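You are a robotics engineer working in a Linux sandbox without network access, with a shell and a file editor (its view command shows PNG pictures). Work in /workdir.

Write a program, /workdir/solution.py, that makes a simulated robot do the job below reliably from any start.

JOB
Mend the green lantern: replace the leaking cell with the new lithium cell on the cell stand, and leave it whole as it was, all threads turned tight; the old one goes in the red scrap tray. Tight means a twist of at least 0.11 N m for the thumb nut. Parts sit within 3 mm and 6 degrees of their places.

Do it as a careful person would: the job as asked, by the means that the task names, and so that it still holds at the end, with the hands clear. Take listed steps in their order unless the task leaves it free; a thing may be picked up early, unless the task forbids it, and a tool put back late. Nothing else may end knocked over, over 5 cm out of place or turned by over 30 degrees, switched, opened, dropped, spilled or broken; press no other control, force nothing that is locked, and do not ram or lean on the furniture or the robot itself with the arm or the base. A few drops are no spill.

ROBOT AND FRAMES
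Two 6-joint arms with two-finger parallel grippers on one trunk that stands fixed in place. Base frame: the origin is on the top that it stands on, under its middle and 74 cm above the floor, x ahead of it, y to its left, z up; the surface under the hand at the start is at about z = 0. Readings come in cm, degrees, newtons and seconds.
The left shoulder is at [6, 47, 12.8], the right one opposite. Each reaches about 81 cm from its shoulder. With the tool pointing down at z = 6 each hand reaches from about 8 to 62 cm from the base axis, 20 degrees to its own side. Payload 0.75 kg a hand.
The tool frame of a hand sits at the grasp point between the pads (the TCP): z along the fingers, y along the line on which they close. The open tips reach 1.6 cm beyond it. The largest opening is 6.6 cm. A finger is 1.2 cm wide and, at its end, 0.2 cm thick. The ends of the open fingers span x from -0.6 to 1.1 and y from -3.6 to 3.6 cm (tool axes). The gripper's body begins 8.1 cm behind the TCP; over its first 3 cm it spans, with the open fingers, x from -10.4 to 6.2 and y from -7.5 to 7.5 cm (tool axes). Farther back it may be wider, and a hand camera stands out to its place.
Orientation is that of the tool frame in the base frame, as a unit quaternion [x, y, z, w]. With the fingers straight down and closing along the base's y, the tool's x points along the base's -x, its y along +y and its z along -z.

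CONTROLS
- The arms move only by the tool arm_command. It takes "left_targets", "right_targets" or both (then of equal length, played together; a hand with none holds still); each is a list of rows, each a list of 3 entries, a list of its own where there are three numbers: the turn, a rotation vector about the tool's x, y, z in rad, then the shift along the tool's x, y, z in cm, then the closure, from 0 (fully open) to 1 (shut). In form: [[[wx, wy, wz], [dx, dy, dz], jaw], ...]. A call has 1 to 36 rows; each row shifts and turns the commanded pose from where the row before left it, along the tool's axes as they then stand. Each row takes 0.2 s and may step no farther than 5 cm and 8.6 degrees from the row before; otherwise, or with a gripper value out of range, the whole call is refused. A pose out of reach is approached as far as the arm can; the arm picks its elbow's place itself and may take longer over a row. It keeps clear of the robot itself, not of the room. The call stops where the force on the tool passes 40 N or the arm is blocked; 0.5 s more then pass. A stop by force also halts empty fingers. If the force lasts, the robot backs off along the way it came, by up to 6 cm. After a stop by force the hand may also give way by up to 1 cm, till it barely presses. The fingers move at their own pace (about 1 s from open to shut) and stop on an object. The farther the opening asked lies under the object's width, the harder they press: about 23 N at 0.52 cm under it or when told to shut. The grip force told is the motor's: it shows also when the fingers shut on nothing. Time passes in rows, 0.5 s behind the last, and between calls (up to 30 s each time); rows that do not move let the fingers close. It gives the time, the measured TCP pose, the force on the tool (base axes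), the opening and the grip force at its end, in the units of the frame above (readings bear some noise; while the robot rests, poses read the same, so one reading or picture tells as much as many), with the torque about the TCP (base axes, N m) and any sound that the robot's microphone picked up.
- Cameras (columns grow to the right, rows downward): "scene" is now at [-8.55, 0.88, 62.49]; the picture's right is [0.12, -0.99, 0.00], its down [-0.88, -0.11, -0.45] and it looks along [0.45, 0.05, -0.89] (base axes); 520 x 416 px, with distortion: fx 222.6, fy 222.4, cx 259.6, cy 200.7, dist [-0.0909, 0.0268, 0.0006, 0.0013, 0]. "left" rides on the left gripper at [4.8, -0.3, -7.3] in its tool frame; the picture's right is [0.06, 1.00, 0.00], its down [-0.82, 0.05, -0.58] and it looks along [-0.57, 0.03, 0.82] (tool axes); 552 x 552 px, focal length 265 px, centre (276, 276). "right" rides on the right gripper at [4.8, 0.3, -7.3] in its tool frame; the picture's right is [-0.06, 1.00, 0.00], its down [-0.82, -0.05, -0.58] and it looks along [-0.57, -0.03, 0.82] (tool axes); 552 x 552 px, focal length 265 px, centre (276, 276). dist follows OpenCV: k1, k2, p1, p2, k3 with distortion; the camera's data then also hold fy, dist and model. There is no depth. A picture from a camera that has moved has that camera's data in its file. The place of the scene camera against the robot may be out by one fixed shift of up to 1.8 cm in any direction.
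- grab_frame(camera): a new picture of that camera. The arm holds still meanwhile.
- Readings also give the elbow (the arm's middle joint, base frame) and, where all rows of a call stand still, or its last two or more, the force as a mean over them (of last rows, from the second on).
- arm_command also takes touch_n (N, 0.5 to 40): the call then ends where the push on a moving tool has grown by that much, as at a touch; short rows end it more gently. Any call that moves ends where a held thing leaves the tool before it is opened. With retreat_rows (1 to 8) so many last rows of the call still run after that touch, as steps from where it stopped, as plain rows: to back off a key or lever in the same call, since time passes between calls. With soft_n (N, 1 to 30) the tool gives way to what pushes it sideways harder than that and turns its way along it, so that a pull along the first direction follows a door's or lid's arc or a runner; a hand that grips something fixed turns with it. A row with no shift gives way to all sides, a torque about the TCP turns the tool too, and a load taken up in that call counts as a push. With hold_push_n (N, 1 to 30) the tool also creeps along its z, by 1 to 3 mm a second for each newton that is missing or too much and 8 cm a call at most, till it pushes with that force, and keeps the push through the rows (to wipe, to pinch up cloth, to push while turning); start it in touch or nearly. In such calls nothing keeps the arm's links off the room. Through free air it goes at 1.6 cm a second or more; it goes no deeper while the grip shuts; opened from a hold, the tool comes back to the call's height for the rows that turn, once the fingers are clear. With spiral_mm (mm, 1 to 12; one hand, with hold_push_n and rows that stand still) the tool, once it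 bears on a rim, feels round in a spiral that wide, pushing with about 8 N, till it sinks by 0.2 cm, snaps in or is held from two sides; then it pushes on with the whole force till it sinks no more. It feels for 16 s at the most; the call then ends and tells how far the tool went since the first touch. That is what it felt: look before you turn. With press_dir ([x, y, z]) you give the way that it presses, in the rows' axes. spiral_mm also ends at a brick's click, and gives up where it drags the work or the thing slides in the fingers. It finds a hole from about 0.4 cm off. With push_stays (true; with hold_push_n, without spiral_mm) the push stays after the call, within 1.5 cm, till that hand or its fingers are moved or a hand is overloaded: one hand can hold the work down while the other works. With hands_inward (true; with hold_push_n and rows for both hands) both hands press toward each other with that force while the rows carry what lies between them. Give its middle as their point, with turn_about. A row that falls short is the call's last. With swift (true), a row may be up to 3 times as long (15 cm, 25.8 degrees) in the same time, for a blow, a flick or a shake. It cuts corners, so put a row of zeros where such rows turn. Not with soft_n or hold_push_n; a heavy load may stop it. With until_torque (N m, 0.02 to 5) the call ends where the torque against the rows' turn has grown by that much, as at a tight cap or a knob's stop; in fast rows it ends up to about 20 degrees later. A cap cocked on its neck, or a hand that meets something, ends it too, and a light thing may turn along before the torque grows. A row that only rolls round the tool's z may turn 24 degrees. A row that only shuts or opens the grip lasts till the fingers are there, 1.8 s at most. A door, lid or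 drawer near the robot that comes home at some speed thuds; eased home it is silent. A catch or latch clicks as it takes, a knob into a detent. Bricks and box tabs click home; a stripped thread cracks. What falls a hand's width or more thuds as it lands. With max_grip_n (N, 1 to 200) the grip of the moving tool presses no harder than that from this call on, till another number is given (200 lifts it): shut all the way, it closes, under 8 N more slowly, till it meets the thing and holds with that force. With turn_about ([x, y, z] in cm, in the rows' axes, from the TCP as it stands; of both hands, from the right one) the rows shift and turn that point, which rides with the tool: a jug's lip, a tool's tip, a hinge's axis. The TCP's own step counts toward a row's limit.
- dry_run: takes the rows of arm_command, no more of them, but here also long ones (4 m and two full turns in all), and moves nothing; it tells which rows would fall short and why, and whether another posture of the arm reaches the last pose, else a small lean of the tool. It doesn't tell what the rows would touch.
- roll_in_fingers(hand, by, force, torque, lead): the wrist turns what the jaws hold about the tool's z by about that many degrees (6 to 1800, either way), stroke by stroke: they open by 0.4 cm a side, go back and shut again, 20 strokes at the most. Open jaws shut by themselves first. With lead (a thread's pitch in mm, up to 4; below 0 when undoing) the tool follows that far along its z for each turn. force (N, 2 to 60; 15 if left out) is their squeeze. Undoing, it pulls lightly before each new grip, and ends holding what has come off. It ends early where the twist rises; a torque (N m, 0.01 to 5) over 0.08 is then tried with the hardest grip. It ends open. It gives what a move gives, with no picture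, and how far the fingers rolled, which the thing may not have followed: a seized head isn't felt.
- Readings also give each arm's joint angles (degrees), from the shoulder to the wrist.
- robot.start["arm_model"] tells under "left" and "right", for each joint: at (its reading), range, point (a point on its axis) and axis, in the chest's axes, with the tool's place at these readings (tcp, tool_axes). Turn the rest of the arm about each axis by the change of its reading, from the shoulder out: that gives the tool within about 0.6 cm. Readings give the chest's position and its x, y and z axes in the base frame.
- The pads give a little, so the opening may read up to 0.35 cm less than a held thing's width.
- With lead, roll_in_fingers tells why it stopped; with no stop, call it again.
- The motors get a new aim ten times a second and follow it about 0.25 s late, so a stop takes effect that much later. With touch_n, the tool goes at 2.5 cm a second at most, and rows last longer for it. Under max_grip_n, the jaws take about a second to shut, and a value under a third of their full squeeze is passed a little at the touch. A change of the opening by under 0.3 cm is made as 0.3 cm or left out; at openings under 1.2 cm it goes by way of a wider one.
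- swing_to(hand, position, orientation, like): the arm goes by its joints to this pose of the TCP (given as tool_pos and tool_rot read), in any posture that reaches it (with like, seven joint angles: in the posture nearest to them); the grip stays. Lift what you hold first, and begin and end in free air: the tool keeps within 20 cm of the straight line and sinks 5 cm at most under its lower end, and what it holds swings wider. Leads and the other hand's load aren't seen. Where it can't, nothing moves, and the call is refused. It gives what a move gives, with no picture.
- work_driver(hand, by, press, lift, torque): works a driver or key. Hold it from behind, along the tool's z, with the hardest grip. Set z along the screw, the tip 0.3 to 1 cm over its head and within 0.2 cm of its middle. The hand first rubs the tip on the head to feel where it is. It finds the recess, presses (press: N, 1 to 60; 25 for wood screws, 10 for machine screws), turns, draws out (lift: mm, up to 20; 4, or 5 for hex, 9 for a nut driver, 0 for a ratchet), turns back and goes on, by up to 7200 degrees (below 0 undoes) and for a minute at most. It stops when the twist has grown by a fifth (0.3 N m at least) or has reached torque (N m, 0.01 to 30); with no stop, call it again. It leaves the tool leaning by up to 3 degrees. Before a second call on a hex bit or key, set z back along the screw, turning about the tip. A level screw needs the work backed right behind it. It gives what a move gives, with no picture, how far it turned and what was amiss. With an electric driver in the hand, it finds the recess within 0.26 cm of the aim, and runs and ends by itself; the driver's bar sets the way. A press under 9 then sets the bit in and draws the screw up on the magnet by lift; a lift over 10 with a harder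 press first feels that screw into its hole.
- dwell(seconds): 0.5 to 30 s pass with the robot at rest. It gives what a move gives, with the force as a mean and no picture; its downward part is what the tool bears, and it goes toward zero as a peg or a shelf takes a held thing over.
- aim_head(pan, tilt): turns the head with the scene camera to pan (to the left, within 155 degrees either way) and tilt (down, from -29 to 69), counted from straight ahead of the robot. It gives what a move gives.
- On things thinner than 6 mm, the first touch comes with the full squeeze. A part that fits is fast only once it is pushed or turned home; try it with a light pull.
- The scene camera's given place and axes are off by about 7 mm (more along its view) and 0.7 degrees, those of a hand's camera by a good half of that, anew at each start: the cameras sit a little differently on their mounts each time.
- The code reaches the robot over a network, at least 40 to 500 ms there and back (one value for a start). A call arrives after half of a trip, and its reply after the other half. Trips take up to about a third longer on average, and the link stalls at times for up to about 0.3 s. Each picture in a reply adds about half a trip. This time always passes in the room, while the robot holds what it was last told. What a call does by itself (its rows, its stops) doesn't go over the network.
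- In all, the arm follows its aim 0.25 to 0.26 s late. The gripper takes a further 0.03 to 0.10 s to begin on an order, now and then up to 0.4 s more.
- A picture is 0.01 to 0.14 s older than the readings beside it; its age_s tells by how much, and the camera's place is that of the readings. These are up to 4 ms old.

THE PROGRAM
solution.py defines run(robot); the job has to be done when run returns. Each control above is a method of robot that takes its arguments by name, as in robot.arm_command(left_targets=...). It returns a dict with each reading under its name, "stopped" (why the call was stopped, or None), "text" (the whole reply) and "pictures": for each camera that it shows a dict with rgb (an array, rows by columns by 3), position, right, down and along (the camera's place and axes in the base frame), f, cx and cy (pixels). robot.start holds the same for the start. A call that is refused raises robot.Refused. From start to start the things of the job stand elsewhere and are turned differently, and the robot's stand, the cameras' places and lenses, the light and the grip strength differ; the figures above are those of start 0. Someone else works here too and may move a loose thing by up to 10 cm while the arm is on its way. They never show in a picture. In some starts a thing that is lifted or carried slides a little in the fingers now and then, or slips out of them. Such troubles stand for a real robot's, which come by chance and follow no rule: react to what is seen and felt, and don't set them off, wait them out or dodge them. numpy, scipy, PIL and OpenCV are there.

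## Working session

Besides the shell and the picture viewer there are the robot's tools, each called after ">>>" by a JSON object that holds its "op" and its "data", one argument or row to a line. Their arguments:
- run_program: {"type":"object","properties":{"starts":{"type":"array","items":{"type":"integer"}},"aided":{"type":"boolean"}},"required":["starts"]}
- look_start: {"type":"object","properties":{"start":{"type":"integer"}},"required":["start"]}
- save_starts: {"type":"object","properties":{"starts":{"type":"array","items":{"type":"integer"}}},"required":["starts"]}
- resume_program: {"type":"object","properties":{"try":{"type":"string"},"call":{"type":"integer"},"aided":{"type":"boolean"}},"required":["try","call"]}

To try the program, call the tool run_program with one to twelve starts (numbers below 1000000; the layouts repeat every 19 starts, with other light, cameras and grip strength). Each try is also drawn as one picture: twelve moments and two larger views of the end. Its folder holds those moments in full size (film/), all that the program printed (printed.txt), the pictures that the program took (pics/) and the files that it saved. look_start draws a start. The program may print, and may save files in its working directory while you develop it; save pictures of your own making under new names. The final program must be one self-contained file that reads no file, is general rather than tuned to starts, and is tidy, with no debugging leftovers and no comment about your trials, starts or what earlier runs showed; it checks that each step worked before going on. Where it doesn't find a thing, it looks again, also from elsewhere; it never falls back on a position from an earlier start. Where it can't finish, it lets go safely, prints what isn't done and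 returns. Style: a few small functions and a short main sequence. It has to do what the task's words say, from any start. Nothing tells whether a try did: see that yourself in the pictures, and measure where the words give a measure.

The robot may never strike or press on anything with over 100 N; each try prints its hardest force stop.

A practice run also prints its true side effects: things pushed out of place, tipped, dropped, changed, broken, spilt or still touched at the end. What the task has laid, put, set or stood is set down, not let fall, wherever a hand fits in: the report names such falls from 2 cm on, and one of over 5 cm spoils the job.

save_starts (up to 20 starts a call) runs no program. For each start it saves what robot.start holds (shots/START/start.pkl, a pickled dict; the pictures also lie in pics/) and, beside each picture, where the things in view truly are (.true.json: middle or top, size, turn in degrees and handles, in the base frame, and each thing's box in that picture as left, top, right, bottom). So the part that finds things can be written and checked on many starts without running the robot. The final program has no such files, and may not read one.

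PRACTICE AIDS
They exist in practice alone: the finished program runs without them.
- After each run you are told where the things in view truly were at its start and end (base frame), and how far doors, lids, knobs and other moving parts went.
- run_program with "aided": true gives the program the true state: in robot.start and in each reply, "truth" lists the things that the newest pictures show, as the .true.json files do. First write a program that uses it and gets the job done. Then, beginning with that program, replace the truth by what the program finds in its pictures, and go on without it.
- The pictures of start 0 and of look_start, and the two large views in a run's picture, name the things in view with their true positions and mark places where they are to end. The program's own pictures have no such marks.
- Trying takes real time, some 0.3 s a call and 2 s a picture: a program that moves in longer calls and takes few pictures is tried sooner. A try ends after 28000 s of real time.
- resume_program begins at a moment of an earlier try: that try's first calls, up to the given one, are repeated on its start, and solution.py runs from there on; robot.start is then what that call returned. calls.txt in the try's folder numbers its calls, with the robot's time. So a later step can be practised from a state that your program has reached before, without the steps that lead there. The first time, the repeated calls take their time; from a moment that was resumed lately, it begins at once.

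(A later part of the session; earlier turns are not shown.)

View /workdir/runs/051_start1019/film.png

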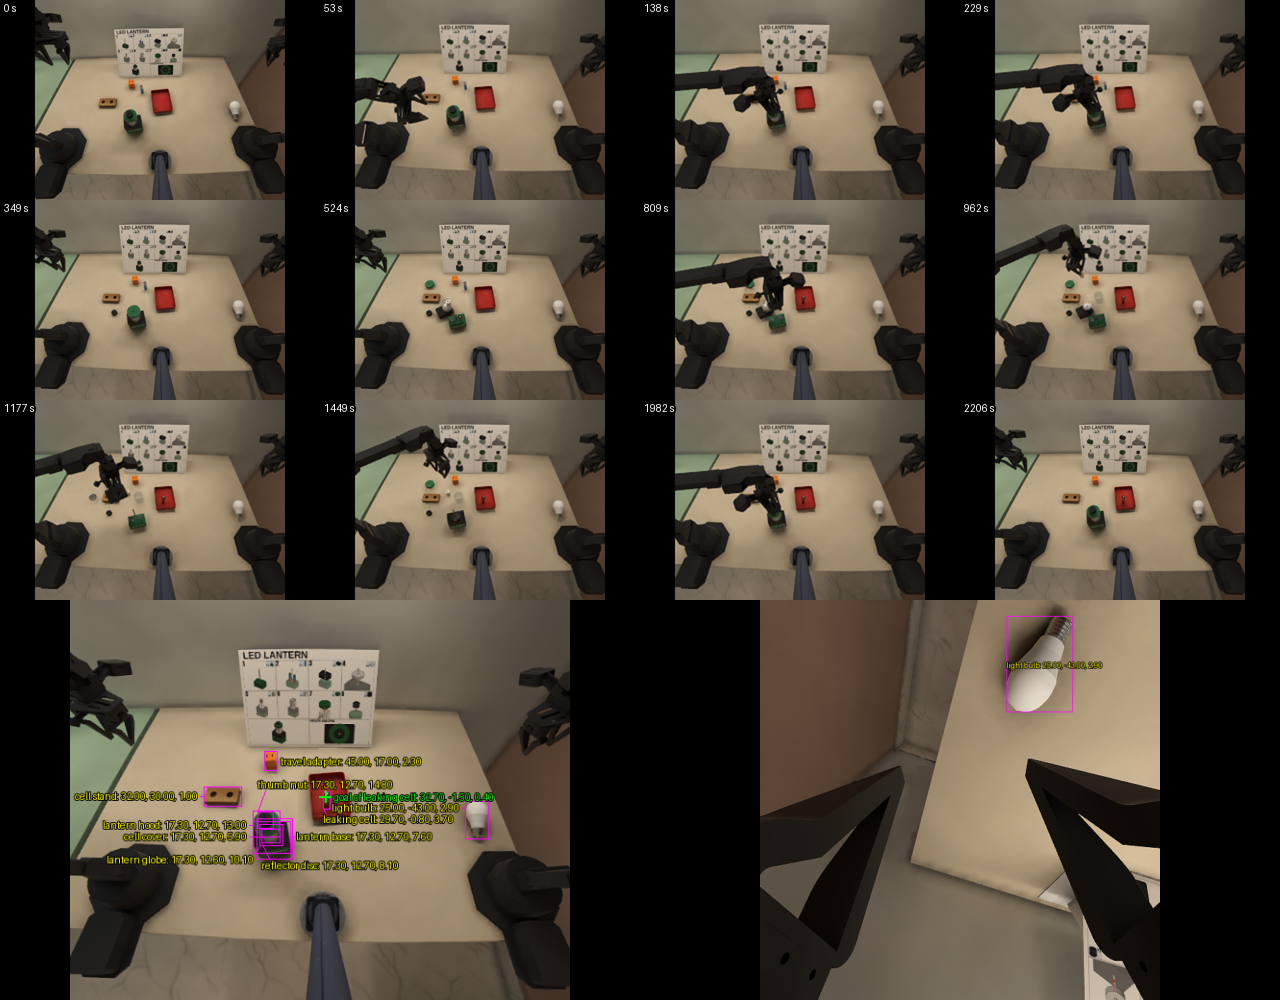

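```bash
cd /workdir && md5sum runs/051_start*/solution.py | awk '{print $1}' | sort | uniq -c; for d in runs/051_start*; do echo "== $d"; cat $d/printed.txt | cut -c1-220 | head -30; done
```

```text
     10 b835f02c7e7187cf456785047539e6b2
== runs/051_start1012
The lantern is mended.
== runs/051_start1013
The lantern is mended.
== runs/051_start1014
The lantern is mended.
== runs/051_start1015
The lantern is mended.
== runs/051_start1016
The lantern is mended.
== runs/051_start1017
The lantern is mended.
== runs/051_start1018
The lantern is mended.
== runs/051_start1019
Trying to lift off the cover with all that stands on it: the cover has slipped from the fingers.
The lantern is mended.
== runs/051_start1020
The lantern is mended.
== runs/051_start1021
The lantern is mended.
```

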